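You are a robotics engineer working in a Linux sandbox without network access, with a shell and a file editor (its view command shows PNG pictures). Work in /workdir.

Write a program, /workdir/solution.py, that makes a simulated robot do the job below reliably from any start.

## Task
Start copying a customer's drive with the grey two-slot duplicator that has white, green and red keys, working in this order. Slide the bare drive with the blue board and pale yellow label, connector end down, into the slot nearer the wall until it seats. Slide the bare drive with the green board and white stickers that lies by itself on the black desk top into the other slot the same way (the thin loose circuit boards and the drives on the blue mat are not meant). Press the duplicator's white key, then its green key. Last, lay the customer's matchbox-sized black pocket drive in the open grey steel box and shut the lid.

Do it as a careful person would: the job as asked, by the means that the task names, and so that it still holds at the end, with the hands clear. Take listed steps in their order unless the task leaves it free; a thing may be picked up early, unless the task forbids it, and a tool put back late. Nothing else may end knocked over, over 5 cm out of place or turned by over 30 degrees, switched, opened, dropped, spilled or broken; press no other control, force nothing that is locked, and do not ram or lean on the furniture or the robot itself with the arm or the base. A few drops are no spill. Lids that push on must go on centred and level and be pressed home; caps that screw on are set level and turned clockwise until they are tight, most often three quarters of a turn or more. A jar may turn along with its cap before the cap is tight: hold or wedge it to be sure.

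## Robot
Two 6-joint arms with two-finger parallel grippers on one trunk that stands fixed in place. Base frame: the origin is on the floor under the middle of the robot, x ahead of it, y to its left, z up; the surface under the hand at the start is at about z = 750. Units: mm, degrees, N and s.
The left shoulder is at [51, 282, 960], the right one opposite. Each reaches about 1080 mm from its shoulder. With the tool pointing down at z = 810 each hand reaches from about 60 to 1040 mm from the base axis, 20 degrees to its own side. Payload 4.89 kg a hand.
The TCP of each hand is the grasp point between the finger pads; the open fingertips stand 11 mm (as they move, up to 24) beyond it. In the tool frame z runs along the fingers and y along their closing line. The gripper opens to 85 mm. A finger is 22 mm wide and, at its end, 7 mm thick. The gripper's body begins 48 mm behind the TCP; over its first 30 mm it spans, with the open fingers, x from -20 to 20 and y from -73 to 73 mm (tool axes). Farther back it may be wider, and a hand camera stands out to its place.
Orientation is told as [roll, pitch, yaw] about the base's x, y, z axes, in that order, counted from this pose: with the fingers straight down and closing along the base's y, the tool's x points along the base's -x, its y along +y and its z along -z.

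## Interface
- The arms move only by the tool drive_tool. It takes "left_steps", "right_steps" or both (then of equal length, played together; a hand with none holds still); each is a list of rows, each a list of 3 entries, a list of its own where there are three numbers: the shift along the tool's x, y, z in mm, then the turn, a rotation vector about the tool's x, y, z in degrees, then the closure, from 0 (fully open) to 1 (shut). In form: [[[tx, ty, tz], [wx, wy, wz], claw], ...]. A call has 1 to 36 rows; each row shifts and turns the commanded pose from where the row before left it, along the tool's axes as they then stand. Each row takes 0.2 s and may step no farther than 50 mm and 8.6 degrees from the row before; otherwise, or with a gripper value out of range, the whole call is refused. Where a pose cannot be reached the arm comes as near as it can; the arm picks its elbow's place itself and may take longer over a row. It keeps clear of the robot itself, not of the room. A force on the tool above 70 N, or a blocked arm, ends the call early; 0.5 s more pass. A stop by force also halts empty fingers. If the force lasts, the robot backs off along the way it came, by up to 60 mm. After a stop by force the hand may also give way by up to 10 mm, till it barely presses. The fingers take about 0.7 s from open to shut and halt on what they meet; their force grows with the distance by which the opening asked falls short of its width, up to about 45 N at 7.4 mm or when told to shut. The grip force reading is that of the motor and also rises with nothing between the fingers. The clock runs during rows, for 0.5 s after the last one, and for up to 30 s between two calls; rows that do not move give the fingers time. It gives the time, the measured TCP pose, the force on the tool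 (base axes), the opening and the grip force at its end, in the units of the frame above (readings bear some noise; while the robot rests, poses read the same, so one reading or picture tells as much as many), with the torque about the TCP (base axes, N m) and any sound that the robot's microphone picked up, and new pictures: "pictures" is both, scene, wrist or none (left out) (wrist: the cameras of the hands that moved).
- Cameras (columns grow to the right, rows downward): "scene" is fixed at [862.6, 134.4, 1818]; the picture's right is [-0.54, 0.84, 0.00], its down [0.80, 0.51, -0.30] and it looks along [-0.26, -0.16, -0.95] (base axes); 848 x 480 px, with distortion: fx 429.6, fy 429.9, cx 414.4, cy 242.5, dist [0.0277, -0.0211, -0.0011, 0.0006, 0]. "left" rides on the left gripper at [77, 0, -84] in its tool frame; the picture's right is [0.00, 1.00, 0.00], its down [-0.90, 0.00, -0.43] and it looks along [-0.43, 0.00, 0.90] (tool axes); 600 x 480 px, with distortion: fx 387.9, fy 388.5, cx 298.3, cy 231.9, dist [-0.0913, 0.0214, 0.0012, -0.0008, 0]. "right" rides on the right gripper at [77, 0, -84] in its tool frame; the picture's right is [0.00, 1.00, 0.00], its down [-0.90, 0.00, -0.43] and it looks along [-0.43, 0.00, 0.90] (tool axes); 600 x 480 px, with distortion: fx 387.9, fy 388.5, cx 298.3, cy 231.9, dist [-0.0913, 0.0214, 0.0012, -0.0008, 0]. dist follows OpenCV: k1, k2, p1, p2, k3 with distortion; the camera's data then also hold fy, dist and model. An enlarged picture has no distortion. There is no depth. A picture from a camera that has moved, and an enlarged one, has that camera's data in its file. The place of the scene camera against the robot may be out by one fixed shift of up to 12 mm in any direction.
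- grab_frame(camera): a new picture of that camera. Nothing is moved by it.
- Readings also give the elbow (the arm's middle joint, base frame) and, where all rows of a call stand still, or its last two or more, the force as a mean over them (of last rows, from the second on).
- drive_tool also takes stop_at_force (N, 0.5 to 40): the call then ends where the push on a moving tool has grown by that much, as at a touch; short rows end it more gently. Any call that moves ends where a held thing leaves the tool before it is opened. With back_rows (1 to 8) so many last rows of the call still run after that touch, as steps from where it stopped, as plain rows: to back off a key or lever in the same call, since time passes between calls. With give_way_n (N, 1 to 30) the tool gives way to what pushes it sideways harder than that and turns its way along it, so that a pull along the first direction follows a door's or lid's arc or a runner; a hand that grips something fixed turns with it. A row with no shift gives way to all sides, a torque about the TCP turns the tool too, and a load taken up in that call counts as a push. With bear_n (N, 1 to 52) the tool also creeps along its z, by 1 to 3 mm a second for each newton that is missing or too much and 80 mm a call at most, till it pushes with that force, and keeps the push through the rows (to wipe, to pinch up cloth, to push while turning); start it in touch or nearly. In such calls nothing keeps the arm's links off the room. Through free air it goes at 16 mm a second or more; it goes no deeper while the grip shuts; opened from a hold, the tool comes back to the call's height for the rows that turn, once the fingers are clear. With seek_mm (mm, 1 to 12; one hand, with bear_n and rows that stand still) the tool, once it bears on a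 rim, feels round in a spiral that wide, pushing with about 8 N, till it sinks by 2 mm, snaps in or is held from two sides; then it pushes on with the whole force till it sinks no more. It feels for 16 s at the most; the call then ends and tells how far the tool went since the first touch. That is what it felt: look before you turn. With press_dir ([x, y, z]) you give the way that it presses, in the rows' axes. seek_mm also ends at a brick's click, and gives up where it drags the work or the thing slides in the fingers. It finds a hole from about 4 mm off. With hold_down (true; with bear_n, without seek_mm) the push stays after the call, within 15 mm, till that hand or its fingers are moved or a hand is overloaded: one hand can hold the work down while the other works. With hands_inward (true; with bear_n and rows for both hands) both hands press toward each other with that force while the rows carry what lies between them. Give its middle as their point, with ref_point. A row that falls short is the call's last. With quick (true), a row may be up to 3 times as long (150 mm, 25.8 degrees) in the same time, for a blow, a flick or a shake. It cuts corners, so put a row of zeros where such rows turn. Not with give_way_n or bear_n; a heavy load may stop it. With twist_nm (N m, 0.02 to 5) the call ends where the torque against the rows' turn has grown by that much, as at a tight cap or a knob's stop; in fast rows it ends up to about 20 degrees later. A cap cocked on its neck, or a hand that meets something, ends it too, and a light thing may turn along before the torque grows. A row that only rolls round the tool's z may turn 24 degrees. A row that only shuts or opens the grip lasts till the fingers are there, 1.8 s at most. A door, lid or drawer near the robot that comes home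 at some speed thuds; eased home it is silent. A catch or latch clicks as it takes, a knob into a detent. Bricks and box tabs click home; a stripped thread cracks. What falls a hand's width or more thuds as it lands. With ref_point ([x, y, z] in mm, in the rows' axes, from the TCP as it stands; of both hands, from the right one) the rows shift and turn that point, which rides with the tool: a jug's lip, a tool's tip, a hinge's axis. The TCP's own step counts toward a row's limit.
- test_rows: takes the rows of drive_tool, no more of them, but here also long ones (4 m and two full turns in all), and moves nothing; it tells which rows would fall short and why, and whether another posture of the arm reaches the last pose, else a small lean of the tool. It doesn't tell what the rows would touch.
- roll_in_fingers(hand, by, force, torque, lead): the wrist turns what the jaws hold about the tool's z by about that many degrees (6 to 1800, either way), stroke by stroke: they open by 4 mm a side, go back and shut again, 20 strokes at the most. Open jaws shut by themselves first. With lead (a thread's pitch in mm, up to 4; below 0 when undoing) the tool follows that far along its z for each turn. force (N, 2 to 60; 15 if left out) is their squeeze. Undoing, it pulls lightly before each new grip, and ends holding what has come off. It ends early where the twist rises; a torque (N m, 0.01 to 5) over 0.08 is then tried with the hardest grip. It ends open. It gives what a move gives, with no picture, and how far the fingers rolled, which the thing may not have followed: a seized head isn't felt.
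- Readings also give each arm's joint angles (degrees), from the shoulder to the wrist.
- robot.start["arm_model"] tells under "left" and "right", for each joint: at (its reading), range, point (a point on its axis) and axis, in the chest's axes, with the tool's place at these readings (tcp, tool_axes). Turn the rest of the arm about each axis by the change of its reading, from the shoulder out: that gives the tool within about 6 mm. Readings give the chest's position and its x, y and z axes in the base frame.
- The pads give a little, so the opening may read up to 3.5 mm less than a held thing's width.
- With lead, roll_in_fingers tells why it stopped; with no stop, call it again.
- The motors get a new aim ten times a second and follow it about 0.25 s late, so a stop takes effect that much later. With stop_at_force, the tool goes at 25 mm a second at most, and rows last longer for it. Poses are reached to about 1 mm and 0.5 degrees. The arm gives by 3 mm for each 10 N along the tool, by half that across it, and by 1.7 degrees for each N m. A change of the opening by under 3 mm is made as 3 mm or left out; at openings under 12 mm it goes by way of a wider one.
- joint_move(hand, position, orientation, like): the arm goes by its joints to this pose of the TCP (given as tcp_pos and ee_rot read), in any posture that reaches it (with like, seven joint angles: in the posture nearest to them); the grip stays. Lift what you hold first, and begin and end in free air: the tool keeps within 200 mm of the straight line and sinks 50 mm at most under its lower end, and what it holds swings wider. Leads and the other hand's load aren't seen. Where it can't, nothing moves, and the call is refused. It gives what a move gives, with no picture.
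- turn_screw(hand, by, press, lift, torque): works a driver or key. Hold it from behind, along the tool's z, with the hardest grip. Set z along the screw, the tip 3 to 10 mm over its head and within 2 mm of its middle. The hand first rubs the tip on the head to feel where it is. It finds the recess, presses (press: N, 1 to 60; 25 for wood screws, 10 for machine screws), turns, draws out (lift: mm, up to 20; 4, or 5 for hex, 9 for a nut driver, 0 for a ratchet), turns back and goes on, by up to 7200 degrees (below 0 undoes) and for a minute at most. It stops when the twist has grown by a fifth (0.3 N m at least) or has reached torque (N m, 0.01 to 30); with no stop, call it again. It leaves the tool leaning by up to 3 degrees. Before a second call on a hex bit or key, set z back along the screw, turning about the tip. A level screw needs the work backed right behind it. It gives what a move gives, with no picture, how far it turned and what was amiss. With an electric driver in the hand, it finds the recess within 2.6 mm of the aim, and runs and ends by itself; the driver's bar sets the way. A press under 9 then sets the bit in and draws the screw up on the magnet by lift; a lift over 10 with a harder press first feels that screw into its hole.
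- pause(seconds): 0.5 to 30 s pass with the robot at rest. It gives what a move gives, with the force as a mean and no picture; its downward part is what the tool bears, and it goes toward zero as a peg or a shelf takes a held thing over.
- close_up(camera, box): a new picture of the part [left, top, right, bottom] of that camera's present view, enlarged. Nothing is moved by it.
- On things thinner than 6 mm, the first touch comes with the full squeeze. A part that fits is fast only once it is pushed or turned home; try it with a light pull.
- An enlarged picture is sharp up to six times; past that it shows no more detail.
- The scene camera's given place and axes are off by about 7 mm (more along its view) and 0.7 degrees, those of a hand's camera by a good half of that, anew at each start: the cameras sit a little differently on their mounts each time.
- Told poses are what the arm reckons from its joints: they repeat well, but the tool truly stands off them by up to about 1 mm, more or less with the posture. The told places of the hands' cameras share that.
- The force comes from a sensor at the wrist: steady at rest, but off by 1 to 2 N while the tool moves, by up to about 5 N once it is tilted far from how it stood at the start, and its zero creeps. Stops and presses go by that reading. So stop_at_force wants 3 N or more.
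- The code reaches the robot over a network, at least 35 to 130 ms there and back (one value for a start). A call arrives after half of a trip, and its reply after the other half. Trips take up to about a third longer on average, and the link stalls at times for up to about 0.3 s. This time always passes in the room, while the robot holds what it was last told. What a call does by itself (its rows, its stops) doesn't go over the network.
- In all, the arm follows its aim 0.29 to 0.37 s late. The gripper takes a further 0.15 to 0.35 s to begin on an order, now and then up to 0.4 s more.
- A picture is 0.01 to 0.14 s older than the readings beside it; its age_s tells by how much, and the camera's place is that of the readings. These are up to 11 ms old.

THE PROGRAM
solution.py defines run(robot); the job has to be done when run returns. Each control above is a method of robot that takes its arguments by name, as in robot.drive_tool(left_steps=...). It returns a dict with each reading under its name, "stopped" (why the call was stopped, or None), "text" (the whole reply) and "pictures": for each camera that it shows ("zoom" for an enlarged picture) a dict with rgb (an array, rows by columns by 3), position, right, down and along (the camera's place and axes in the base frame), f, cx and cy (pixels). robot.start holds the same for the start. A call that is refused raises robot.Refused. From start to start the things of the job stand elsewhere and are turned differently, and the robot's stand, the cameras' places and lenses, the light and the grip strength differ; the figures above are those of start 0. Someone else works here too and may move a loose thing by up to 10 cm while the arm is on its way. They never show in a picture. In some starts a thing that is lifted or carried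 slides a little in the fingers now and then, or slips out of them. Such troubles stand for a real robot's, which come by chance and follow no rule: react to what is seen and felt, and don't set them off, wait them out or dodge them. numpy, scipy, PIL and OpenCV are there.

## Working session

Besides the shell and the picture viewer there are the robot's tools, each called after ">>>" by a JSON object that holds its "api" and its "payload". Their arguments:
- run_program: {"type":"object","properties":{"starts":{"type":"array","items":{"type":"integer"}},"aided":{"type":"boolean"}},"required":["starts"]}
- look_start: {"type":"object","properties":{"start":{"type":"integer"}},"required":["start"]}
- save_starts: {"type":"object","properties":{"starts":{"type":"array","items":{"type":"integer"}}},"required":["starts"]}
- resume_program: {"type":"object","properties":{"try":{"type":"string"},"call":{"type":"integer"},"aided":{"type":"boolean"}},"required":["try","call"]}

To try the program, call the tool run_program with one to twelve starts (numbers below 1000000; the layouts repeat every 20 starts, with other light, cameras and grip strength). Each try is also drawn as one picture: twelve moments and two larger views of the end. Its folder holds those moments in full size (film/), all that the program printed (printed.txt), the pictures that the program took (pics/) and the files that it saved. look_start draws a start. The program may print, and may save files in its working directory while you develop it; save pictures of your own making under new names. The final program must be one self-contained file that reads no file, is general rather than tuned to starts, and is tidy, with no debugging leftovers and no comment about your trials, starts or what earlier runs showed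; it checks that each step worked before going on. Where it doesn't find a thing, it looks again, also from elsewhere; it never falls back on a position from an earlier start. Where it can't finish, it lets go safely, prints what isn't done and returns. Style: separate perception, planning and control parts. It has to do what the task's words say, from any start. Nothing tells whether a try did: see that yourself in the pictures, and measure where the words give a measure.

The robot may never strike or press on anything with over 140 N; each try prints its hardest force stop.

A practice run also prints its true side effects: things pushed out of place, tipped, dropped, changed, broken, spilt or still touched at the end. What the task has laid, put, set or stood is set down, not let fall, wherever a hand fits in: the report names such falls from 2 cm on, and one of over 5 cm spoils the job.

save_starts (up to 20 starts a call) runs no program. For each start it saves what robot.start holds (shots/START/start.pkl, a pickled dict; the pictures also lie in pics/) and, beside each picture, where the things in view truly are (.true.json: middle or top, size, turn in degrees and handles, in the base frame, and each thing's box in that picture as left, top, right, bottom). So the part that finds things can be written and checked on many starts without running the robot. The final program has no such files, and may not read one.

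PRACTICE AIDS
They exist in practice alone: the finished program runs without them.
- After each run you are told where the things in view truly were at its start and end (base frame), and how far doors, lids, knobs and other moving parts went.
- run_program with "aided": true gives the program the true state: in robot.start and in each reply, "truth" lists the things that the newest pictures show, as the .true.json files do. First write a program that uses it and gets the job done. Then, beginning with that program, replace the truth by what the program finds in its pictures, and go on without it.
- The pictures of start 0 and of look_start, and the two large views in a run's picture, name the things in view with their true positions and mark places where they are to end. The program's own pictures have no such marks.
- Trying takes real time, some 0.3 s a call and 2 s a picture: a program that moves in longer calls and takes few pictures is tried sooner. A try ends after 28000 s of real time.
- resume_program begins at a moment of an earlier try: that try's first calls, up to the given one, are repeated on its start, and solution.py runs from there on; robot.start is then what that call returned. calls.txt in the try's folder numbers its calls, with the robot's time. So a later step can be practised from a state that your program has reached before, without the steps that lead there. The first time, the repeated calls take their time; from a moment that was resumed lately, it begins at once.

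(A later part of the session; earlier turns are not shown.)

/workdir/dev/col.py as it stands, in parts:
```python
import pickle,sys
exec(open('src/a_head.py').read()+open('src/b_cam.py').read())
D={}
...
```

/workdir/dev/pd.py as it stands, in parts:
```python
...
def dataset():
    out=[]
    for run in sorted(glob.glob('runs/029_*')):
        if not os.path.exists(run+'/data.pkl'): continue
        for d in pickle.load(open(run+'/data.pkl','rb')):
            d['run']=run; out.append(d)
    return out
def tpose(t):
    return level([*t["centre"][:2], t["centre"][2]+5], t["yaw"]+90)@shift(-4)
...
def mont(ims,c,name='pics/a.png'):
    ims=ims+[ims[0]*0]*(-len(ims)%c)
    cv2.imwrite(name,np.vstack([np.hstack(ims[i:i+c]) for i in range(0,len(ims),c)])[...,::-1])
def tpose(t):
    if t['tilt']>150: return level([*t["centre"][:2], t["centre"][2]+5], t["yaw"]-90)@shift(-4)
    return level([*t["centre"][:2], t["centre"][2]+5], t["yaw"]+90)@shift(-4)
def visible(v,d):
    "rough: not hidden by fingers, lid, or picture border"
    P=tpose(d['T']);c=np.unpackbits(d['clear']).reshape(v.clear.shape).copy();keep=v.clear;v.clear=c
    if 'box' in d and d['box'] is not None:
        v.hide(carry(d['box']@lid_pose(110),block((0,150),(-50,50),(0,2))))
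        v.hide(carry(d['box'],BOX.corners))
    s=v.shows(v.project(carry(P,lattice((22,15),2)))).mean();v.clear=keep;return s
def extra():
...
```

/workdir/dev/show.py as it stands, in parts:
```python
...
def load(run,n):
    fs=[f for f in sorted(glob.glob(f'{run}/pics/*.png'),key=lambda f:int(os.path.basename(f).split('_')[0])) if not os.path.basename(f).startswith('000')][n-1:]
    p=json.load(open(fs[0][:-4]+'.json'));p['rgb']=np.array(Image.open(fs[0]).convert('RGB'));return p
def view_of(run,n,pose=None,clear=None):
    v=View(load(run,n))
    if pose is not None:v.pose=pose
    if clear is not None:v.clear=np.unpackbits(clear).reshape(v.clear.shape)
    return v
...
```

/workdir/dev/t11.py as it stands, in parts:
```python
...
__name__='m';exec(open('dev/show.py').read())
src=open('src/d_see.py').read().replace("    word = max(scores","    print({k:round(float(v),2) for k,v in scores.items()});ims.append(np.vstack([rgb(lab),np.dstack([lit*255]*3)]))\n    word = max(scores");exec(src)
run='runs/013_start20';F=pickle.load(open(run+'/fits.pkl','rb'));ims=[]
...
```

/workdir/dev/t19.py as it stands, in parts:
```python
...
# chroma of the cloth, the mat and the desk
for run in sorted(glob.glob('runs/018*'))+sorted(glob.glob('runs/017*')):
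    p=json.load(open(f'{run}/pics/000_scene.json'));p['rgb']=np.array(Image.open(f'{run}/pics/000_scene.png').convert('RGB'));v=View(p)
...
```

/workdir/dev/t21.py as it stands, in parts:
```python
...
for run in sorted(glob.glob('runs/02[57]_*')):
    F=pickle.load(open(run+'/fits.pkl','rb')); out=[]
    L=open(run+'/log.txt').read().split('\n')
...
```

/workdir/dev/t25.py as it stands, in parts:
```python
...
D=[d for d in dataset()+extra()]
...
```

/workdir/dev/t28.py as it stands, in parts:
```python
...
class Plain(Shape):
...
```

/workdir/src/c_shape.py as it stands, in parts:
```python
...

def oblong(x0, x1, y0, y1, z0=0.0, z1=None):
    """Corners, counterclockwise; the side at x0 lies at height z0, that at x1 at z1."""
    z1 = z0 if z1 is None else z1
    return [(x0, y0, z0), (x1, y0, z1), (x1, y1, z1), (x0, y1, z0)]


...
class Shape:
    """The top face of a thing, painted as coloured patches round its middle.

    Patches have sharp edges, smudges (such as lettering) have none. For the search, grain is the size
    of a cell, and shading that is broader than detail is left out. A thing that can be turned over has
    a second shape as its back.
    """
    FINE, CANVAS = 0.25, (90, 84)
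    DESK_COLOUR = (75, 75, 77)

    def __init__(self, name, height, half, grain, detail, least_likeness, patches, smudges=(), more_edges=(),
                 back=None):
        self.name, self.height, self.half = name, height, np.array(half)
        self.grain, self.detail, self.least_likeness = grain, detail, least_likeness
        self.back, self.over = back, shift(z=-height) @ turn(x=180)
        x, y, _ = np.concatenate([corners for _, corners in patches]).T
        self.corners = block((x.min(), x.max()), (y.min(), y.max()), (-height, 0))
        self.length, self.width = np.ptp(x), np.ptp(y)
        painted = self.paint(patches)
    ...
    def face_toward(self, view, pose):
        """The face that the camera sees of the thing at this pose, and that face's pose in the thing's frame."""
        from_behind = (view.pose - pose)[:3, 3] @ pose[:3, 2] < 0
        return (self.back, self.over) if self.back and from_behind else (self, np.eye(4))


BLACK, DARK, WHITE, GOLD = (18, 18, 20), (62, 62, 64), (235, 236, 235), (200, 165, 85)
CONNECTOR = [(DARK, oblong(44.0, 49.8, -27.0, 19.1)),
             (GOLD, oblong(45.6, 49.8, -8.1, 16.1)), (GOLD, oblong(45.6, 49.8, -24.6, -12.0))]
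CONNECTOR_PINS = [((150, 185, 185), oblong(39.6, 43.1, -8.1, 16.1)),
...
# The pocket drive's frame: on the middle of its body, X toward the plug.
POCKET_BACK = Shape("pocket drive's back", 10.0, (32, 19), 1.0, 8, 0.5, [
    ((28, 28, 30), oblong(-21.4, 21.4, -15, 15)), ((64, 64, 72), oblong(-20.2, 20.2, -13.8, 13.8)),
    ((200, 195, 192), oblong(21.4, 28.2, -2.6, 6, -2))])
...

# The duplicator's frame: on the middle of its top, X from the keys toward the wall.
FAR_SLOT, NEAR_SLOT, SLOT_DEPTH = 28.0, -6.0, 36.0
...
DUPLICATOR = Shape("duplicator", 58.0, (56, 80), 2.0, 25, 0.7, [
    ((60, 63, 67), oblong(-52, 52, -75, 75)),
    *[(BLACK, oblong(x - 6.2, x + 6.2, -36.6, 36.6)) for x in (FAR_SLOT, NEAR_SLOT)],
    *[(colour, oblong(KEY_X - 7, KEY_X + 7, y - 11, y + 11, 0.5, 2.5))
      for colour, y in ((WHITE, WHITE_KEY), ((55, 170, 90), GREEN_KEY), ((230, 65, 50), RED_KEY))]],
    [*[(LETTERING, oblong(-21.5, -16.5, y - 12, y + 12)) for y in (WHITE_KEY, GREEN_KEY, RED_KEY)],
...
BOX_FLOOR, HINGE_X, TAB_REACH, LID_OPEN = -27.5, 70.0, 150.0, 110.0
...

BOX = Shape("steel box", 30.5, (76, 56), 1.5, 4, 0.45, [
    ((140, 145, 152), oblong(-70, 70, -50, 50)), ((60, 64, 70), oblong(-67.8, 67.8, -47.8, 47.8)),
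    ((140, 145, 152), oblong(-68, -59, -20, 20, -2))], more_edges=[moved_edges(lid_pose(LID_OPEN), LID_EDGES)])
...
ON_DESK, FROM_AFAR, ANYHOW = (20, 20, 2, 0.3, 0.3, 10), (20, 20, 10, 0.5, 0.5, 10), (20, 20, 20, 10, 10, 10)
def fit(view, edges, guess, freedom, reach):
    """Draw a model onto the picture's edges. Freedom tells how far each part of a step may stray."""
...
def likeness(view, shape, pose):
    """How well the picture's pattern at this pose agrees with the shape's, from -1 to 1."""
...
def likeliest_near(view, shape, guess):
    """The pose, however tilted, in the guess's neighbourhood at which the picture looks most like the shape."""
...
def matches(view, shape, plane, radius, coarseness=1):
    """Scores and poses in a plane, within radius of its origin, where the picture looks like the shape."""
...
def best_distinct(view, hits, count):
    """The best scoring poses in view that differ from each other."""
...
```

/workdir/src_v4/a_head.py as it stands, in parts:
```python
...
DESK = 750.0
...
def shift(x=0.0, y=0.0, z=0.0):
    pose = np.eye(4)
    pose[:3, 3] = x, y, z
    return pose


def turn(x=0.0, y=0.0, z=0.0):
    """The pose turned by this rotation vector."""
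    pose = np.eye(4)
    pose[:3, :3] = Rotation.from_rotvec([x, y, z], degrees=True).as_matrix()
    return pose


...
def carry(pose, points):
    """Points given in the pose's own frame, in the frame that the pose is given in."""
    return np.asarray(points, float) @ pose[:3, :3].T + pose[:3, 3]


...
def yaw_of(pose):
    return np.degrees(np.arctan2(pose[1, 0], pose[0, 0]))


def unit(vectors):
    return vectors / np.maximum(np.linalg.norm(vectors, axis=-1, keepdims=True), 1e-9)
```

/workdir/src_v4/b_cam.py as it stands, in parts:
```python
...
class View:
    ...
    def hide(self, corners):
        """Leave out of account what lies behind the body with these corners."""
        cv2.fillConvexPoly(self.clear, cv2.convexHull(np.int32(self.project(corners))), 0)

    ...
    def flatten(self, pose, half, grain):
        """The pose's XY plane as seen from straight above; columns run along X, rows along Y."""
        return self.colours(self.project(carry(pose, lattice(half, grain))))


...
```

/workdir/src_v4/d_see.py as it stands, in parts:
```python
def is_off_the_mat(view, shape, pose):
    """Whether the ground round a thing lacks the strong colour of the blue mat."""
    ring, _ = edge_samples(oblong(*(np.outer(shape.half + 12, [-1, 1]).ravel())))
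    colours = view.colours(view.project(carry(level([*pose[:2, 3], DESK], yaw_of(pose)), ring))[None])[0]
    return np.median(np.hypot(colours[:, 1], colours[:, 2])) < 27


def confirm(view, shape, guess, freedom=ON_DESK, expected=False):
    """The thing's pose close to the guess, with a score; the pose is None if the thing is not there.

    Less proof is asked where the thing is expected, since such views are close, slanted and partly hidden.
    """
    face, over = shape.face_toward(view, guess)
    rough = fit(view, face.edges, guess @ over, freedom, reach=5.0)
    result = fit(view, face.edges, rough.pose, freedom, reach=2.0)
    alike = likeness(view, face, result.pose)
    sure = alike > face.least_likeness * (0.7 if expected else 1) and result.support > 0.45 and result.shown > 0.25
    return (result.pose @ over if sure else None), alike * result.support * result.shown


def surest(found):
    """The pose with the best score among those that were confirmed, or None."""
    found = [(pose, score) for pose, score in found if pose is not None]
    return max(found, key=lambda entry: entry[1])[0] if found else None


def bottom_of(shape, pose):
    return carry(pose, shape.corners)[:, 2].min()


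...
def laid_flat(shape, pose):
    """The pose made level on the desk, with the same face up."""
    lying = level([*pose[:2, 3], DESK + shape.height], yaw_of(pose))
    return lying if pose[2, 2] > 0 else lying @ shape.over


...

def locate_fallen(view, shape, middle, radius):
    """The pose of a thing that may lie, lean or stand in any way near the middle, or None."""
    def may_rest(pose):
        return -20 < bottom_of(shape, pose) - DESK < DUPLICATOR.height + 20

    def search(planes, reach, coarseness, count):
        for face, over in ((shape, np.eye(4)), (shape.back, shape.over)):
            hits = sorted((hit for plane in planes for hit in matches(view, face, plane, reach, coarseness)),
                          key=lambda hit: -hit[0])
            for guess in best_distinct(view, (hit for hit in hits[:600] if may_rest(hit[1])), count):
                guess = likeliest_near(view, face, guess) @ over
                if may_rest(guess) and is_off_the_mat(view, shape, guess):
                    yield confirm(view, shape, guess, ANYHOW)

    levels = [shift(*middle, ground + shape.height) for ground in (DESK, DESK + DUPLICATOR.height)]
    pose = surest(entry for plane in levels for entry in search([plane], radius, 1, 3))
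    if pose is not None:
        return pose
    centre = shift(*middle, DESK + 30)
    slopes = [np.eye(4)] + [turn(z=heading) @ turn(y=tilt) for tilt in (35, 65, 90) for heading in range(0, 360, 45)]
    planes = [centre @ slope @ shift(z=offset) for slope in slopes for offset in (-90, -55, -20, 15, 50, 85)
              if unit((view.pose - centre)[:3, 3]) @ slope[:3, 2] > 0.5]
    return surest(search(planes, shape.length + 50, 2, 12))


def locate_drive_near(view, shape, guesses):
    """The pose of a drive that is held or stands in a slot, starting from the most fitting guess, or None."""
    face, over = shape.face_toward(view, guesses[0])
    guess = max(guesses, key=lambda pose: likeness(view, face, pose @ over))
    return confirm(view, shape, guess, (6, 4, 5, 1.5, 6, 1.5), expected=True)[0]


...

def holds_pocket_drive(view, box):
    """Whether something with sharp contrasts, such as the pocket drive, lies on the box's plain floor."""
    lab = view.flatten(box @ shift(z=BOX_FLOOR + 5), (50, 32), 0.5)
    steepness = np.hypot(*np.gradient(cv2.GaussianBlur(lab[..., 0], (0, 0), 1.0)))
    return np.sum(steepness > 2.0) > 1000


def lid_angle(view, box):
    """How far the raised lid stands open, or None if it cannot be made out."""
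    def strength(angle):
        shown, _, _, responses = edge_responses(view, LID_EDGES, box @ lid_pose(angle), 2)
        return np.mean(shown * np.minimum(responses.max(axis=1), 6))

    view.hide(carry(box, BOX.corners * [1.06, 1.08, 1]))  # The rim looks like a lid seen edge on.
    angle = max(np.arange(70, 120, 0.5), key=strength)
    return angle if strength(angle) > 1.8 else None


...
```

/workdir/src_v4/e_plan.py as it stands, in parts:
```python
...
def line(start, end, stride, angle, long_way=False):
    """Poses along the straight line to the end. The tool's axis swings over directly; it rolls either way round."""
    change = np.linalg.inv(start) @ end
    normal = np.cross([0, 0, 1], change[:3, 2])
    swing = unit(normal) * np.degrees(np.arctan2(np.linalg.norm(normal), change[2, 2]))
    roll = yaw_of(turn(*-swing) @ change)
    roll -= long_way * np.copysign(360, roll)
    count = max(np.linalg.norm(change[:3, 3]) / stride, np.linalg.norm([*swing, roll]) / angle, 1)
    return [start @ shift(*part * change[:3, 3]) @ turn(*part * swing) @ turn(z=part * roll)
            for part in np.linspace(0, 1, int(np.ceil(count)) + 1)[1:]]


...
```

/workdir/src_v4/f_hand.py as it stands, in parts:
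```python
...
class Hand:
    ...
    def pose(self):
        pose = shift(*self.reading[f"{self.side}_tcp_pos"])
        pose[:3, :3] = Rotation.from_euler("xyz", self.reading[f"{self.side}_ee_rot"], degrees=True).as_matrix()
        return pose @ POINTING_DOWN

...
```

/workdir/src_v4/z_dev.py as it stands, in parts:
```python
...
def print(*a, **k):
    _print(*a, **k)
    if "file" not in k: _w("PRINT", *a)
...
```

View /workdir/pics/a.png

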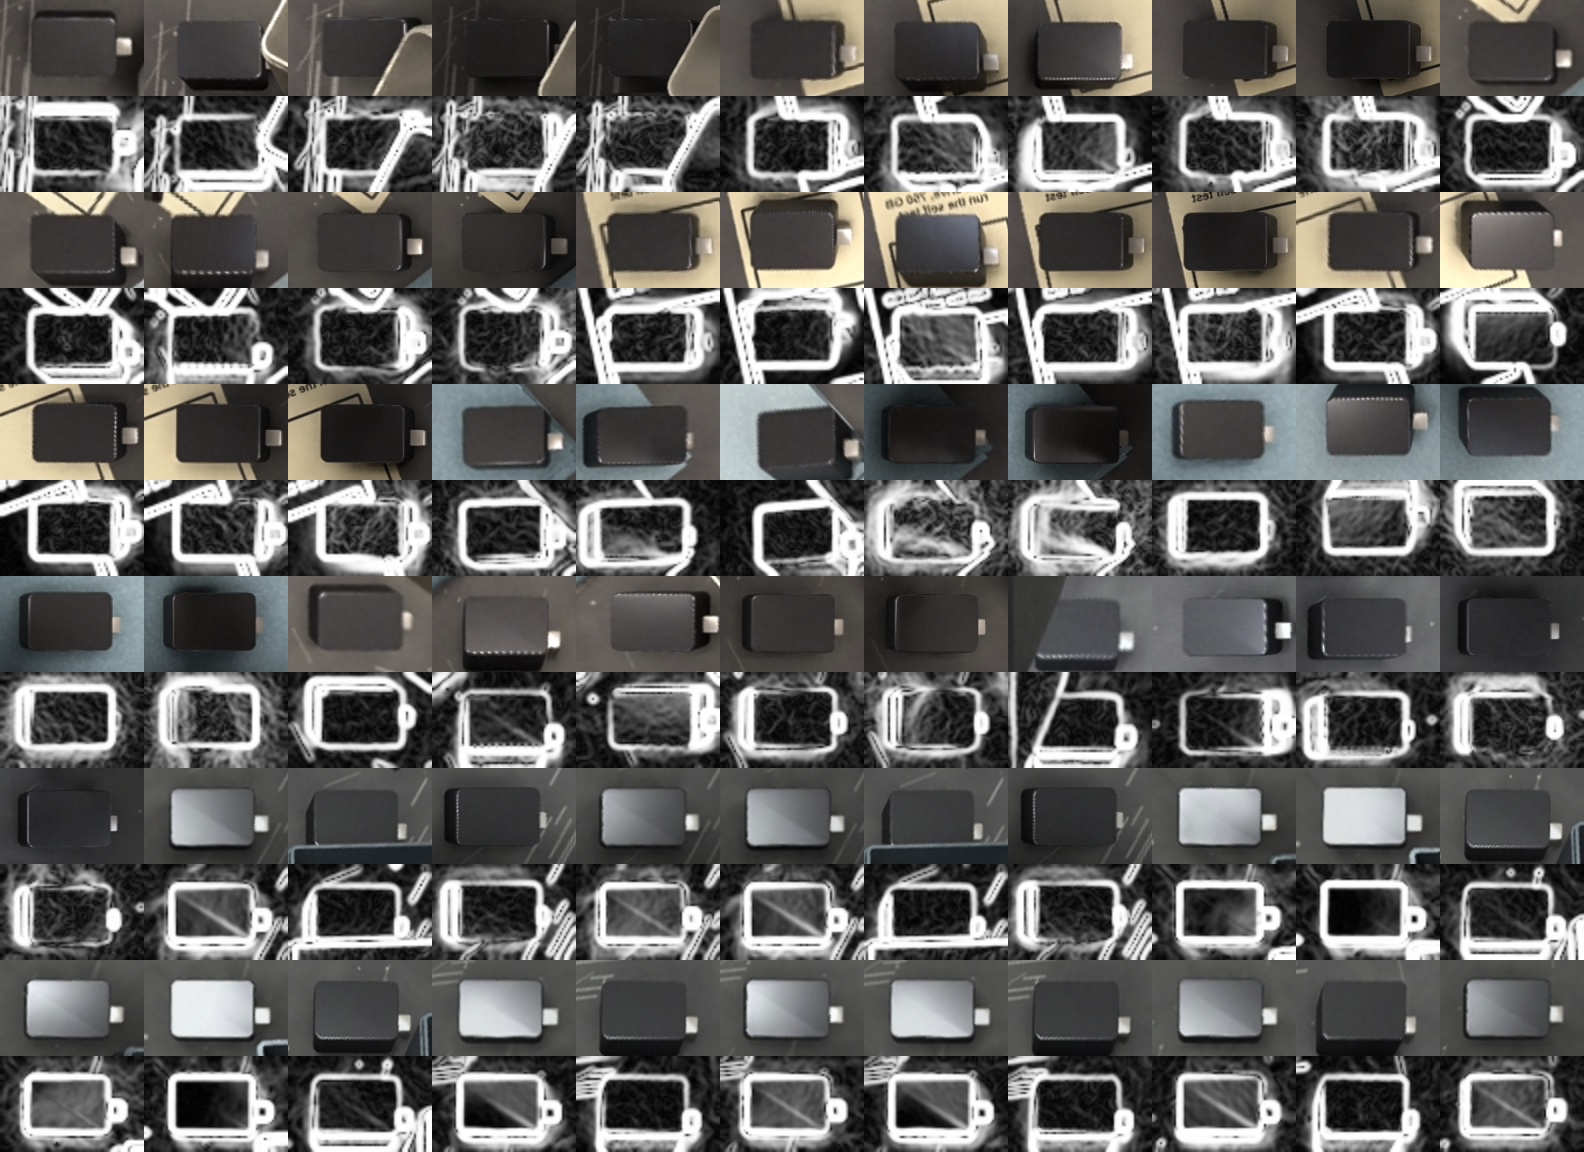

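```bash
cd /workdir; cat > dev/t29.py <<'EOF'
exec(open('dev/t28.py').read().split("BK=")[0])
BK=[((55,55,57),oblong(-21.4,21.4,-15,15)),((200,195,192),oblong(21.4,28.4,-2.6,6,-4))]
V={'30,17':Plain('b',10.,(30,17),1.,5,.5,BK,knee=.06)}
def job(i):
    d=D[i]
    if d['kind'] in('post','close') or (d['T']['tilt']<90 and i%3):return None
    v=view_of(d['run'],d['p'],d['pose'],d['clear'])
    T=tpose(d['T']);up=d['T']['tilt']<20;vis=visible(v,d);out=[]
    mid=T[:2,3]+[30,-20]
    for s in V.values():
        gs=best_distinct(v,matches(v,s,shift(*mid,760),190),4)
        true=(0,0,0,99,99);false=(0,0,0,0,0)
        for g in gs:
            f=fit(v,s.edges,fit(v,s.edges,g,ON_DESK,3.).pose,ON_DESK,2.);l=likeness(v,s,f.pose)
            e=np.hypot(*(f.pose-T)[:2,3]);a=abs((yaw_of(f.pose)-yaw_of(T)+180)%360-180)
            if e<10 and (a<10 or a>170):
                if l>true[0]:true=(l,f.support,likeness(v,s,g),e,np.hypot(*(g-T)[:2,3]))
            elif f.support>.45 and f.shown>.25 and l>false[0]:false=(l,f.support,*f.pose[:2,3],f.shown)
        out.append((i,up,vis,*true,*false))
    return out
with Pool(2) as p:R=np.array([r for r in p.map(job,range(len(D)),4) if r is not None])
np.save('dev/R29.npy',R);np.set_printoptions(precision=2)
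for k,r in zip(V,R.transpose(1,0,2)):
    g=r[(r[:,1]==0)&(r[:,2]>.9)]
    print(k,len(g),'like',np.percentile(g[:,3],[0,5,10,20,50]),'sup',np.percentile(g[:,4],[0,5,10,20,50]),'like0',np.percentile(g[:,5],[0,5,10,20,50]),'err',np.percentile(g[:,6],[50,90,95]),'err0',np.percentile(g[:,7],[50,90,95]),'false',np.percentile(r[:,8],[50,90,95,99,100]),'pass',np.mean((g[:,3]>.5)&(g[:,4]>.45)).round(2))
    print(r[r[:,8]>.42][:,[0,8,9,10,11,12]])
EOF
time python dev/t29.py
```

```text
30,17 50 like [0.   0.58 0.61 0.63 0.7 ] sup [0.   0.49 0.5  0.53 0.63] like0 [0.   0.59 0.6  0.64 0.69] err [1.73 2.91 4.13] err0 [2.26 3.39 4.04] false [0.44 0.56 0.59 0.89 0.9 ] pass 0.98
[[   0.      0.52    0.52  944.93 -195.3     1.  ]
 [   6.      0.53    0.48  670.16 -108.23    0.65]
 [  36.      0.56    0.46  868.04 -171.58    1.  ]
 [  39.      0.47    0.55  774.81 -253.12    1.  ]
 [  55.      0.48    0.46  726.5   -74.99    1.  ]
 [  56.      0.57    0.6   715.59 -236.69    0.63]
 [  60.      0.55    0.45  718.28  -78.45    0.7 ]
 [  70.      0.56    0.62  815.25   36.06    0.62]
 [  81.      0.56    0.53  750.8  -229.72    0.93]
 [  84.      0.52    0.54  877.37 -173.78    1.  ]
 [  85.      0.56    0.45  763.62 -158.18    1.  ]
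 [  98.      0.52    0.48  875.76 -173.07    1.  ]
 [ 100.      0.51    0.5   782.72 -225.6     1.  ]
 [ 105.      0.51    0.72  992.58  -79.99    1.  ]
 [ 120.      0.45    0.49  737.81  -72.76    1.  ]
 [ 129.      0.51    0.47  437.35  -64.24    1.  ]
 [ 135.      0.44    0.5   748.81  -62.35    1.  ]
 [ 138.      0.5     0.47  777.94 -252.36    1.  ]
 [ 144.      0.48    0.47  749.83  -68.81    1.  ]
 [ 150.      0.47    0.48  763.23 -249.43    0.9 ]
 [ 153.      0.48    0.5   768.1  -259.68    1.  ]
 [ 159.      0.54    0.67  775.01 -287.67    1.  ]
 [ 165.      0.59    0.47  646.11 -174.89    0.73]
 [ 180.      0.47    0.47  736.7   -89.54    0.97]
 [ 192.      0.49    0.56  746.84 -221.68    0.85]
 [ 198.      0.52    0.58  762.78  -80.94    1.  ]
 [ 207.      0.58    0.58  713.73 -237.3     0.6 ]
 [ 222.      0.52    0.62  996.86  -32.45    1.  ]
 [ 225.      0.59    0.52  674.07  -35.13    1.  ]
 [ 231.      0.57    0.58  530.33  -41.63    0.6 ]
 [ 237.      0.52    0.58  403.68  -61.33    1.  ]
 [ 249.      0.58    0.53  744.18  -29.27    1.  ]
 [ 255.      0.54    0.45  762.06  -29.8     1.  ]
 [ 264.      0.64    0.49  742.93  -81.36    0.95]
 [ 273.      0.47    0.45  407.21   40.16    0.67]
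 [ 276.      0.53    0.47  580.94   -1.63    1.  ]
 [ 282.      0.49    0.45  720.91 -113.43    1.  ]
 [ 285.      0.57    0.51  736.3  -126.25    1.  ]
 [ 288.      0.62    0.53  764.38 -311.43    0.78]
 [ 291.      0.5     0.49 1093.16 -115.75    1.  ]
 [ 294.      0.53    0.54  639.8    25.81    1.  ]
 [ 300.      0.88    0.89  544.18  -98.13    0.47]
 [ 303.      0.9     0.93  544.09  -97.9     0.45]
 [ 306.      0.88    0.89  543.98  -97.94    0.47]
 [ 309.      0.89    0.89  544.19  -98.1     0.47]
 [ 312.      0.47    0.57  759.8  -232.28    1.  ]
 [ 315.      0.55    0.55  743.62  -69.27    1.  ]
 [ 318.      0.54    0.53  743.45  -69.06    1.  ]
 [ 321.      0.54    0.52  743.58  -68.96    1.  ]
 [ 324.      0.54    0.55  743.28  -69.18    1.  ]
 [ 327.      0.54    0.54  743.35  -69.14    1.  ]
 [ 330.      0.54    0.55  743.22  -72.32    1.  ]
 [ 333.      0.54    0.55  743.41  -72.31    1.  ]
 [ 336.      0.55    0.55  742.78  -69.35    1.  ]
 [ 342.      0.51    0.51  385.93 -170.09    1.  ]
 [ 343.      0.51    0.45  447.44  -75.08    1.  ]
 [ 346.      0.51    0.61  385.73 -170.      1.  ]
 [ 350.      0.53    0.58  385.53 -170.18    1.  ]
 [ 353.      0.52    0.53  386.02 -170.26    1.  ]
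 [ 356.      0.52    0.55  386.2  -170.32    1.  ]
 [ 359.      0.51    0.54  386.08 -169.94    1.  ]
 [ 362.      0.53    0.54  385.83 -170.14    1.  ]
 [ 365.      0.51    0.53  385.81 -170.1     1.  ]
 [ 366.      0.55    0.48  456.72  -75.56    1.  ]
 [ 372.      0.51    0.49  386.16 -170.2     1.  ]]
real	1m14.737s
user	2m19.958s
sys	0m4.872s
```

```bash
cd /workdir; python - <<'EOF'
p='src/c_shape.py';s=open(p).read()
a=s.index("POCKET_BACK = Shape");b=s.index("# The duplicator's frame")
s=s[:a]+'''POCKET_BACK = PlainShape("pocket drive's back", 10.0, (30, 17), 1.0, None, 0.6, [
    ((55, 55, 57), oblong(-21.4, 21.4, -15, 15)), ((200, 195, 192), oblong(21.4, 28.4, -2.6, 6, -4))])
POCKET_DRIVE = Shape("pocket drive", 10.0, (21, 14), 1.0, 4, 0.55, [
    ((90, 90, 92), oblong(-21.4, 21.4, -15, 15)), ((22, 25, 25), oblong(-19, 19, -12.9, 12.9)),
    ((72, 82, 88), oblong(-9, 8, -9.4, 9.4)), ((160, 155, 148), oblong(21.4, 27.6, -6, 2.6, -2))],
    [((42, 47, 53), oblong(-8, 7, -8.4, 8.4)), ((110, 88, 68), oblong(-17.8, -14.3, -10, 10.3)),
     ((135, 142, 152), oblong(-2.4, 2, -5.8, 1.4)), ((115, 122, 132), oblong(-2.4, 2, 3.7, 6)),
     ((42, 62, 48), oblong(-12.2, -9.8, -12.5, 12.5)), ((42, 62, 48), oblong(11, 12.8, -12.5, 7))], back=POCKET_BACK)

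'''+s[b:]
s=s.replace('''    DESK_COLOUR = (75, 75, 77)
''','''    DESK_COLOUR = (75, 75, 77)
    LEAST_SHOWN = 0.25
''')
s=s.replace('''

BLACK, DARK, WHITE''','''

class PlainShape(Shape):
    """A glossy face without markings. It may look darker or lighter than its ground, so only its contour counts."""
    LEAST_SHOWN = 0.8

    def pattern(self, lab):
        brightness = cv2.GaussianBlur(np.log(lab[..., 0] + 8), (0, 0), 0.8)
        return np.tanh(np.hypot(*np.gradient(brightness)) / 0.06)[..., None]


BLACK, DARK, WHITE''')
open(p,'w').write(s)

p='src/d_see.py';s=open(p).read()
s=s.replace('''    sure = alike > face.least_likeness * (0.7 if expected else 1) and result.support > 0.45 and result.shown > 0.25
''','''    proof = min(alike / face.least_likeness, result.shown / face.LEAST_SHOWN)
    sure = proof > (0.7 if expected else 1) and result.support > 0.45 and result.shown > 0.25
''')
a=s.index("def locate_fallen");b=s.index("def locate_drive_near")
s=s[:a]+'''def settled(view, shape, pose):
    """The pose turned onto its lowest side, and moved along the line of sight until it rests on the desk."""
    upward = max([*pose[:3, :3].T, *-pose[:3, :3].T], key=lambda axis: axis[2])
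    resting = pose @ turn(*swing_between(upward @ pose[:3, :3], pose[2, :3]))
    sight = (pose - view.pose)[:3, 3]
    return shift(*sight * (DESK - bottom_of(shape, resting)) / sight[2]) @ resting


def confirm_fallen(view, shape, guess, expected=False):
    """Like confirm, for a thing that may rest squarely on any side or lean. A plain face does not show a lean."""
    face, over = shape.face_toward(view, guess)
    resting = settled(view, face, guess @ over)
    freedom = np.ravel(np.reshape(ON_DESK, (2, 3)) @ np.abs(resting[:3, :3]))
    pose, score = confirm(view, shape, resting @ over, freedom, expected)
    found = [(pose, score * (1 + 15 / shape.length))]  # The smaller the face, the less a lean can be trusted.
    if not isinstance(face, PlainShape):
        found.append(confirm(view, shape, guess, ANYHOW, expected))
    return max(found, key=lambda entry: entry[1] * (entry[0] is not None))


def locate_fallen(view, shape, middle, radius):
    """The pose of a thing that may lie, lean or stand in any way near the middle, or None."""
    def may_rest(pose):
        return -20 < bottom_of(shape, pose) - DESK < DUPLICATOR.height + 20

    def search(face, over, planes, reach, coarseness, count):
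        hits = sorted((hit for plane in planes for hit in matches(view, face, plane, reach, coarseness)),
                      key=lambda hit: -hit[0])
        for guess in best_distinct(view, (hit for hit in hits[:600] if may_rest(hit[1])), count):
            guess = likeliest_near(view, face, guess) @ over
            if may_rest(guess) and is_off_the_mat(view, shape, guess):
                yield confirm_fallen(view, shape, guess)

    centre = shift(*middle, DESK + 30)
    slopes = [np.eye(4)] + [turn(z=heading) @ turn(y=tilt) for tilt in (35, 65, 90) for heading in range(0, 360, 45)]
    slanted = [centre @ slope @ shift(z=offset) for slope in slopes for offset in (-90, -55, -20, 15, 50, 85)
               if unit((view.pose - centre)[:3, 3]) @ slope[:3, 2] > 0.5]
    stages = [([shift(*middle, ground + shape.height)], radius, 1, 3) for ground in (DESK, DESK + DUPLICATOR.height)]
    for stage in (*stages, (slanted, shape.length + 50, 2, 12)):
        for face, over in ((shape, np.eye(4)), (shape.back, shape.over)):
            pose = surest(search(face, over, *stage))
            if pose is not None:
                return pose
    return None


'''+s[b:]
open(p,'w').write(s)

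p='src/a_head.py';s=open(p).read()
s+='''

def swing_between(start, end):
    """The shortest rotation vector that takes one direction to another."""
    normal = np.cross(start, end)
    return unit(normal) * np.degrees(np.arctan2(np.linalg.norm(normal), np.dot(start, end)))
'''
open(p,'w').write(s)
p='src/e_plan.py';s=open(p).read()
s=s.replace('''    normal = np.cross([0, 0, 1], change[:3, 2])
    swing = unit(normal) * np.degrees(np.arctan2(np.linalg.norm(normal), change[2, 2]))
''','''    swing = swing_between([0, 0, 1], change[:3, 2])
''')
open(p,'w').write(s)
EOF
cat > dev/t30.py <<'EOF'
exec(open('dev/pd.py').read())
cv2.setNumThreads(1)
from multiprocessing import Pool
D=dataset()+extra()
def job(i):
    d=D[i]
    if d['kind'] in('post','close') or (d['T']['tilt']<90 and i%2):return None
    v=view_of(d['run'],d['p'],d['pose'],d['clear'])
    T=tpose(d['T']);vis=visible(v,d);mid=T[:2,3]+[20,-15];t0=time.process_time()
    P=locate_fallen(v,POCKET_DRIVE,mid,190);dt=time.process_time()-t0
    if P is None:r=(-1,0,0,0)
    else:
        c=carry(P,(0,0,-5));r=(np.hypot(*(c-T[:3,3])[:2]),c[2]-T[2,3]+5,np.degrees(np.arccos(P[2,2])),(yaw_of(P)-yaw_of(T)+90)%180-90)
    N=None
    if i%6==0:
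        v.hide(carry(T,POCKET_DRIVE.corners*1.3));N=locate_fallen(v,POCKET_DRIVE,mid,190)
    return (i,d['T']['tilt'],vis,*r,dt,-1 if i%6 else N is not None)
with Pool(2) as p:R=np.array([r for r in p.map(job,range(len(D)),4) if r is not None])
np.save('dev/R30.npy',R)
g=R[R[:,2]>.9];ok=(g[:,3]>=0)&(g[:,3]<6)&(np.abs(g[:,6])<8)&(np.abs((g[:,5]-g[:,1]+90)%180-90)<12)
print(len(g),ok.mean());print(g[~ok]);print('hidden');print(R[R[:,2]<=.9]);print('neg',R[R[:,-1]==1][:,0],(R[:,-1]>=0).sum(),'time',np.percentile(R[:,-2],[50,90,100]))
EOF
time python dev/t30.py
```

```text
Still running in the background as job /tmp/bash_jobs.1000/bf7eed9c0455 (pid 7138).
```

```bash
cd /workdir; cat > dev/t31.py <<'EOF'
exec(open('dev/pd.py').read())
ims=[];B=[]
for run in sorted(glob.glob('runs/0[12][0-9]_*')):
    if run<'runs/017' or not os.path.exists(run+'/fits.pkl'):continue
    seen=set()
    for m,name,g,p,c,vp in pickle.load(open(run+'/fits.pkl','rb')):
        if name=='steel box' and m not in seen and abs(vp[2,3]-1119.5)<8 and abs(p[2,3]-780)<4 and abs((np.linalg.inv(p)@vp)[0,3]-50)<30:
            seen.add(m)
            try:v=view_of(run,m,vp,c)
            except Exception as e:continue
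            if v.rgb.shape[1]!=600:continue
            box=laid_flat(BOX,p);side=np.sign((np.linalg.inv(p)@vp)[1,3]);B.append((run,m,vp,box,side))
            im=rgb(v.flatten(box@shift(z=BOX_FLOOR+5),(72,52),1.));cv2.putText(im,f"{run[-3:]}:{m} {side:.0f}",(2,12),0,.38,(255,255,0),1);ims.append(im)
pickle.dump(B,open('dev/B.pkl','wb'));print(len(ims));mont(ims[:110],11)
EOF
python dev/t31.py
```

```text
151
```

View /workdir/pics/a.png

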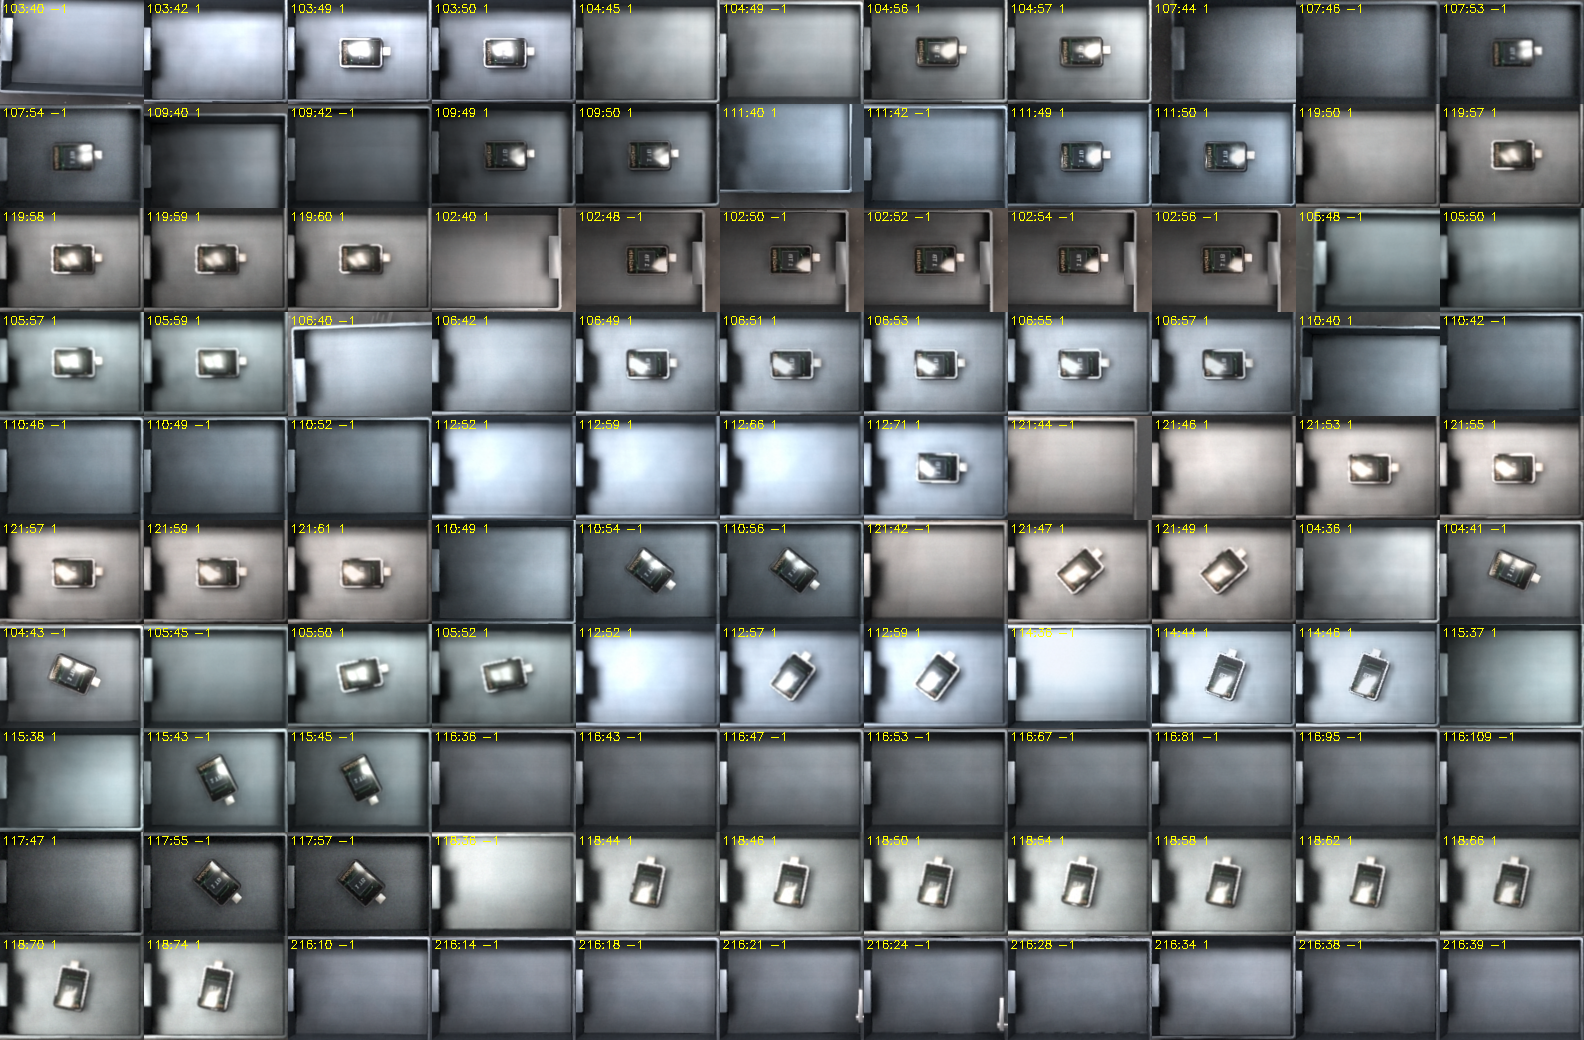

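```bash
cd /workdir; cat > dev/t32.py <<'EOF'
exec(open('dev/pd.py').read())
B=pickle.load(open('dev/B.pkl','rb'));out=[]
for run,m,vp,box,side in B:
    v=view_of(run,m,vp);loc=(np.linalg.inv(box)@vp)[:3,3]
    if abs(loc[0]-50)>25 or abs(abs(loc[1])-46)>25 or np.degrees(np.arccos(abs((np.linalg.inv(box)@vp)[0,0])))>15:continue
    lab=v.flatten(box@shift(10,0,BOX_FLOOR+5),(46,37),0.5);L=cv2.GaussianBlur(np.log(lab[...,0]+8),(0,0),1.5)
    g=np.hypot(*np.gradient(L));out.append((run[-3:],m,*[int(np.sum(g>t)) for t in(.02,.03,.05)],holds_pocket_drive(v,box)))
for o in sorted(out,key=lambda o:o[3]):print(o,end=' ')
EOF
python dev/t32.py
```

```text
('104', 45, 0, 0, 0, np.False_) ('104', 49, 0, 0, 0, np.False_) ('107', 46, 6, 0, 0, np.False_) ('109', 42, 8, 0, 0, np.False_) ('111', 42, 5, 0, 0, np.False_) ('119', 50, 0, 0, 0, np.False_) ('105', 50, 861, 0, 0, np.False_) ('106', 42, 0, 0, 0, np.False_) ('110', 42, 0, 0, 0, np.False_) ('110', 46, 0, 0, 0, np.False_) ('110', 49, 0, 0, 0, np.False_) ('110', 52, 0, 0, 0, np.False_) ('112', 52, 0, 0, 0, np.False_) ('112', 59, 0, 0, 0, np.False_) ('112', 66, 0, 0, 0, np.False_) ('121', 46, 27, 0, 0, np.False_) ('110', 49, 0, 0, 0, np.False_) ('121', 42, 0, 0, 0, np.False_) ('104', 36, 0, 0, 0, np.False_) ('105', 45, 545, 0, 0, np.False_) ('112', 52, 0, 0, 0, np.False_) ('114', 36, 0, 0, 0, np.False_) ('115', 38, 25, 0, 0, np.False_) ('118', 36, 0, 0, 0, np.False_) ('217', 10, 507, 0, 0, np.False_) ('217', 14, 208, 0, 0, np.False_) ('218', 10, 0, 0, 0, np.False_) ('218', 14, 0, 0, 0, np.True_) ('219', 10, 0, 0, 0, np.False_) ('219', 14, 0, 0, 0, np.False_) ('219', 19, 0, 0, 0, np.False_) ('219', 23, 0, 0, 0, np.False_) ('219', 26, 0, 0, 0, np.False_) ('219', 30, 0, 0, 0, np.False_) ('219', 35, 0, 0, 0, np.False_) ('219', 40, 0,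 0, 0, np.False_) ('219', 45, 0, 0, 0, np.False_) ('219', 50, 0, 0, 0, np.False_) ('220', 10, 101, 0, 0, np.False_) ('220', 14, 1, 0, 0, np.False_) ('220', 18, 11, 0, 0, np.False_) ('220', 22, 0, 0, 0, np.False_) ('220', 27, 23, 0, 0, np.False_) ('220', 32, 11, 0, 0, np.False_) ('220', 37, 0, 0, 0, np.False_) ('220', 42, 1, 0, 0, np.False_) ('220', 47, 4, 0, 0, np.False_) ('220', 52, 21, 0, 0, np.False_) ('221', 10, 0, 0, 0, np.False_) ('221', 14, 24, 0, 0, np.False_) ('221', 18, 3, 0, 0, np.False_) ('221', 21, 178, 0, 0, np.False_) ('221', 25, 164, 0, 0, np.False_) ('221', 33, 165, 0, 0, np.False_) ('221', 40, 193, 0, 0, np.False_) ('221', 47, 25, 0, 0, np.False_) ('221', 52, 0, 0, 0, np.False_) ('221', 58, 0, 0, 0, np.False_) ('222', 10, 0, 0, 0, np.False_) ('225', 10, 455, 0, 0, np.False_) ('117', 47, 290, 3, 0, np.False_) ('103', 42, 1379, 95, 0, np.False_) ('228', 10, 787, 99, 0, np.False_) ('107', 44, 1576, 141, 0, np.False_) ('216', 34, 1241, 351, 0, np.False_) ('216', 38, 1508, 359, 0, np.False_) ('216', 24, 1414, 511, 0, np.False_) ('216', 45, 1516, 547, 0, np.False_) ('216', 28, 1625, 626, 0, np.False_) ('105', 48, 1340, 638, 161, np.True_) ('116', 53, 1731, 655, 0, np.False_) ('216', 21, 1606, 685, 0, np.False_) ('121', 44, 1108, 774, 238, np.False_) ('216', 14, 1542, 848, 6, np.False_) ('216', 18, 1804, 869, 0, np.False_) ('223', 10, 1376, 874, 0, np.False_) ('116', 36, 1709, 876, 0, np.False_) ('116', 109, 1610, 879, 22, np.False_) ('216', 39, 1969, 935, 0, np.False_) ('223', 11, 1455, 941, 0, np.False_) ('216', 10, 1805, 973, 0, np.False_) ('216', 42, 1963, 1014, 110, np.False_) ('116', 47, 1668, 1033, 0, np.False_) ('116', 43, 1664, 1035, 29, np.False_) ('116', 67, 1626, 1040, 7, np.False_) ('103', 40, 1209, 1042, 700, np.False_) ('116', 81, 1639, 1069, 88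, np.False_) ('116', 95, 1652, 1070, 19, np.False_) ('106', 40, 2553, 1405, 188, np.True_) ('111', 40, 2819, 1790, 369, np.False_) ('109', 40, 3740, 1841, 1040, np.False_) ('102', 40, 3956, 2647, 1002, np.False_) ('110', 40, 4796, 3898, 2600, np.True_) ('114', 44, 5564, 4112, 2833, np.True_) ('114', 46, 5544, 4118, 2845, np.True_) ('107', 54, 5201, 4394, 3154, np.True_) ('107', 53, 5225, 4397, 3182, np.True_) ('121', 55, 5721, 4546, 3050, np.True_) ('106', 51, 5646, 4648, 3319, np.True_) ('121', 61, 6196, 4708, 3226, np.True_) ('106', 55, 5735, 4712, 3250, np.True_) ('121', 57, 5860, 4730, 3173, np.True_) ('106', 53, 5645, 4735, 3378, np.True_) ('115', 43, 5766, 4781, 3522, np.True_) ('104', 43, 5688, 4793, 3482, np.True_) ('112', 59, 5825, 4817, 3211, np.True_) ('112', 71, 5844, 4850, 3286, np.True_) ('105', 59, 6297, 4853, 3156, np.True_) ('111', 50, 6057, 4856, 3619, np.True_) ('121', 53, 6064, 4896, 3231, np.True_) ('106', 57, 5817, 4904, 3480, np.True_) ('105', 57, 6120, 4905, 3130, np.True_) ('121', 59, 6070, 4917, 3261, np.True_) ('115', 45, 5845, 4928, 3565, np.True_) ('109', 49, 6262, 4932, 3588, np.True_) ('110', 54, 5734, 4939, 3668, np.True_) ('110', 56, 5761, 4952, 3719, np.True_) ('111', 49, 6319, 4962, 3675, np.True_) ('121', 47, 5917, 4972, 3454, np.True_) ('109', 50, 6216, 4983, 3611, np.True_) ('118', 54, 6011, 5023, 3153, np.True_) ('104', 41, 5870, 5031, 3599, np.True_) ('117', 55, 6441, 5049, 3863, np.True_) ('117', 57, 6867, 5053, 3903, np.True_) ('118', 46, 6077, 5077, 3330, np.True_) ('106', 49, 5958, 5078, 3405, np.True_) ('105', 52, 6964, 5139, 3401, np.True_) ('105', 50, 6193, 5140, 3361, np.True_) ('121', 49, 6138, 5158, 3613, np.True_) ('112', 57, 6188, 5174, 3501, np.True_) ('118', 50, 6163, 5175, 3431, np.True_) ('118', 74, 6135, 5199, 3327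, np.True_) ('118', 58, 6274, 5256, 3419, np.True_) ('118', 44, 6325, 5259, 3452, np.True_) ('118', 62, 6205, 5259, 3408, np.True_) ('118', 70, 6244, 5279, 3421, np.True_) ('119', 58, 6318, 5292, 3840, np.True_) ('118', 66, 6356, 5395, 3552, np.True_) ('119', 59, 6426, 5407, 3908, np.True_) ('119', 60, 6510, 5429, 3834, np.True_) ('104', 57, 6235, 5459, 3940, np.True_) ('103', 50, 7692, 5473, 3692, np.True_) ('119', 57, 6485, 5537, 3939, np.True_) ('104', 56, 6413, 5605, 4095, np.True_) ('103', 49, 7494, 5703, 3709, np.True_) ('102', 52, 10181, 8203, 5467, np.True_) ('102', 54, 10151, 8250, 5551, np.True_) ('102', 48, 10094, 8264, 5545, np.True_) ('102', 50, 10164, 8284, 5499, np.True_) ('102', 56, 10215, 8350, 5665, np.True_) 
```

```bash
cd /workdir; python - <<'EOF'
p='src/d_see.py';s=open(p).read()
a=s.index("def holds_pocket_drive");b=s.index("def lid_angle")
s=s[:a]+'''def holds_pocket_drive(view, box):
    """Whether something with sharp contrasts lies on the box's plain floor, clear of where the catch is mirrored."""
    lab = view.flatten(box @ shift(12, 0, BOX_FLOOR + 5), (44, 38), 0.5)
    return np.sum(steepness(lab, 1.5) > 0.05) > 400


'''+s[b:]
open(p,'w').write(s)
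p='src/c_shape.py';s=open(p).read()
s=s.replace('''        brightness = cv2.GaussianBlur(np.log(lab[..., 0] + 8), (0, 0), 0.8)
        return np.tanh(np.hypot(*np.gradient(brightness)) / 0.06)[..., None]
''','''        return np.tanh(steepness(lab, 0.8) / 0.06)[..., None]
''')
s=s.replace('''def oblong(''','''def steepness(lab, blur):
    """By what share the brightness changes from cell to cell."""
    return np.hypot(*np.gradient(cv2.GaussianBlur(np.log(lab[..., 0] + 8), (0, 0), blur)))


def oblong(''',1)
open(p,'w').write(s)
EOF
head -12 src/c_shape.py; cat /tmp/bash_jobs.1000/bf7eed9c0455/stdout
```

```text
def to_lab(rgb):
    return cv2.cvtColor(np.float32([[rgb]]) / 255, cv2.COLOR_RGB2Lab)[0, 0]


def steepness(lab, blur):
    """By what share the brightness changes from cell to cell."""
    return np.hypot(*np.gradient(cv2.GaussianBlur(np.log(lab[..., 0] + 8), (0, 0), blur)))


def oblong(x0, x1, y0, y1, z0=0.0, z1=None):
```

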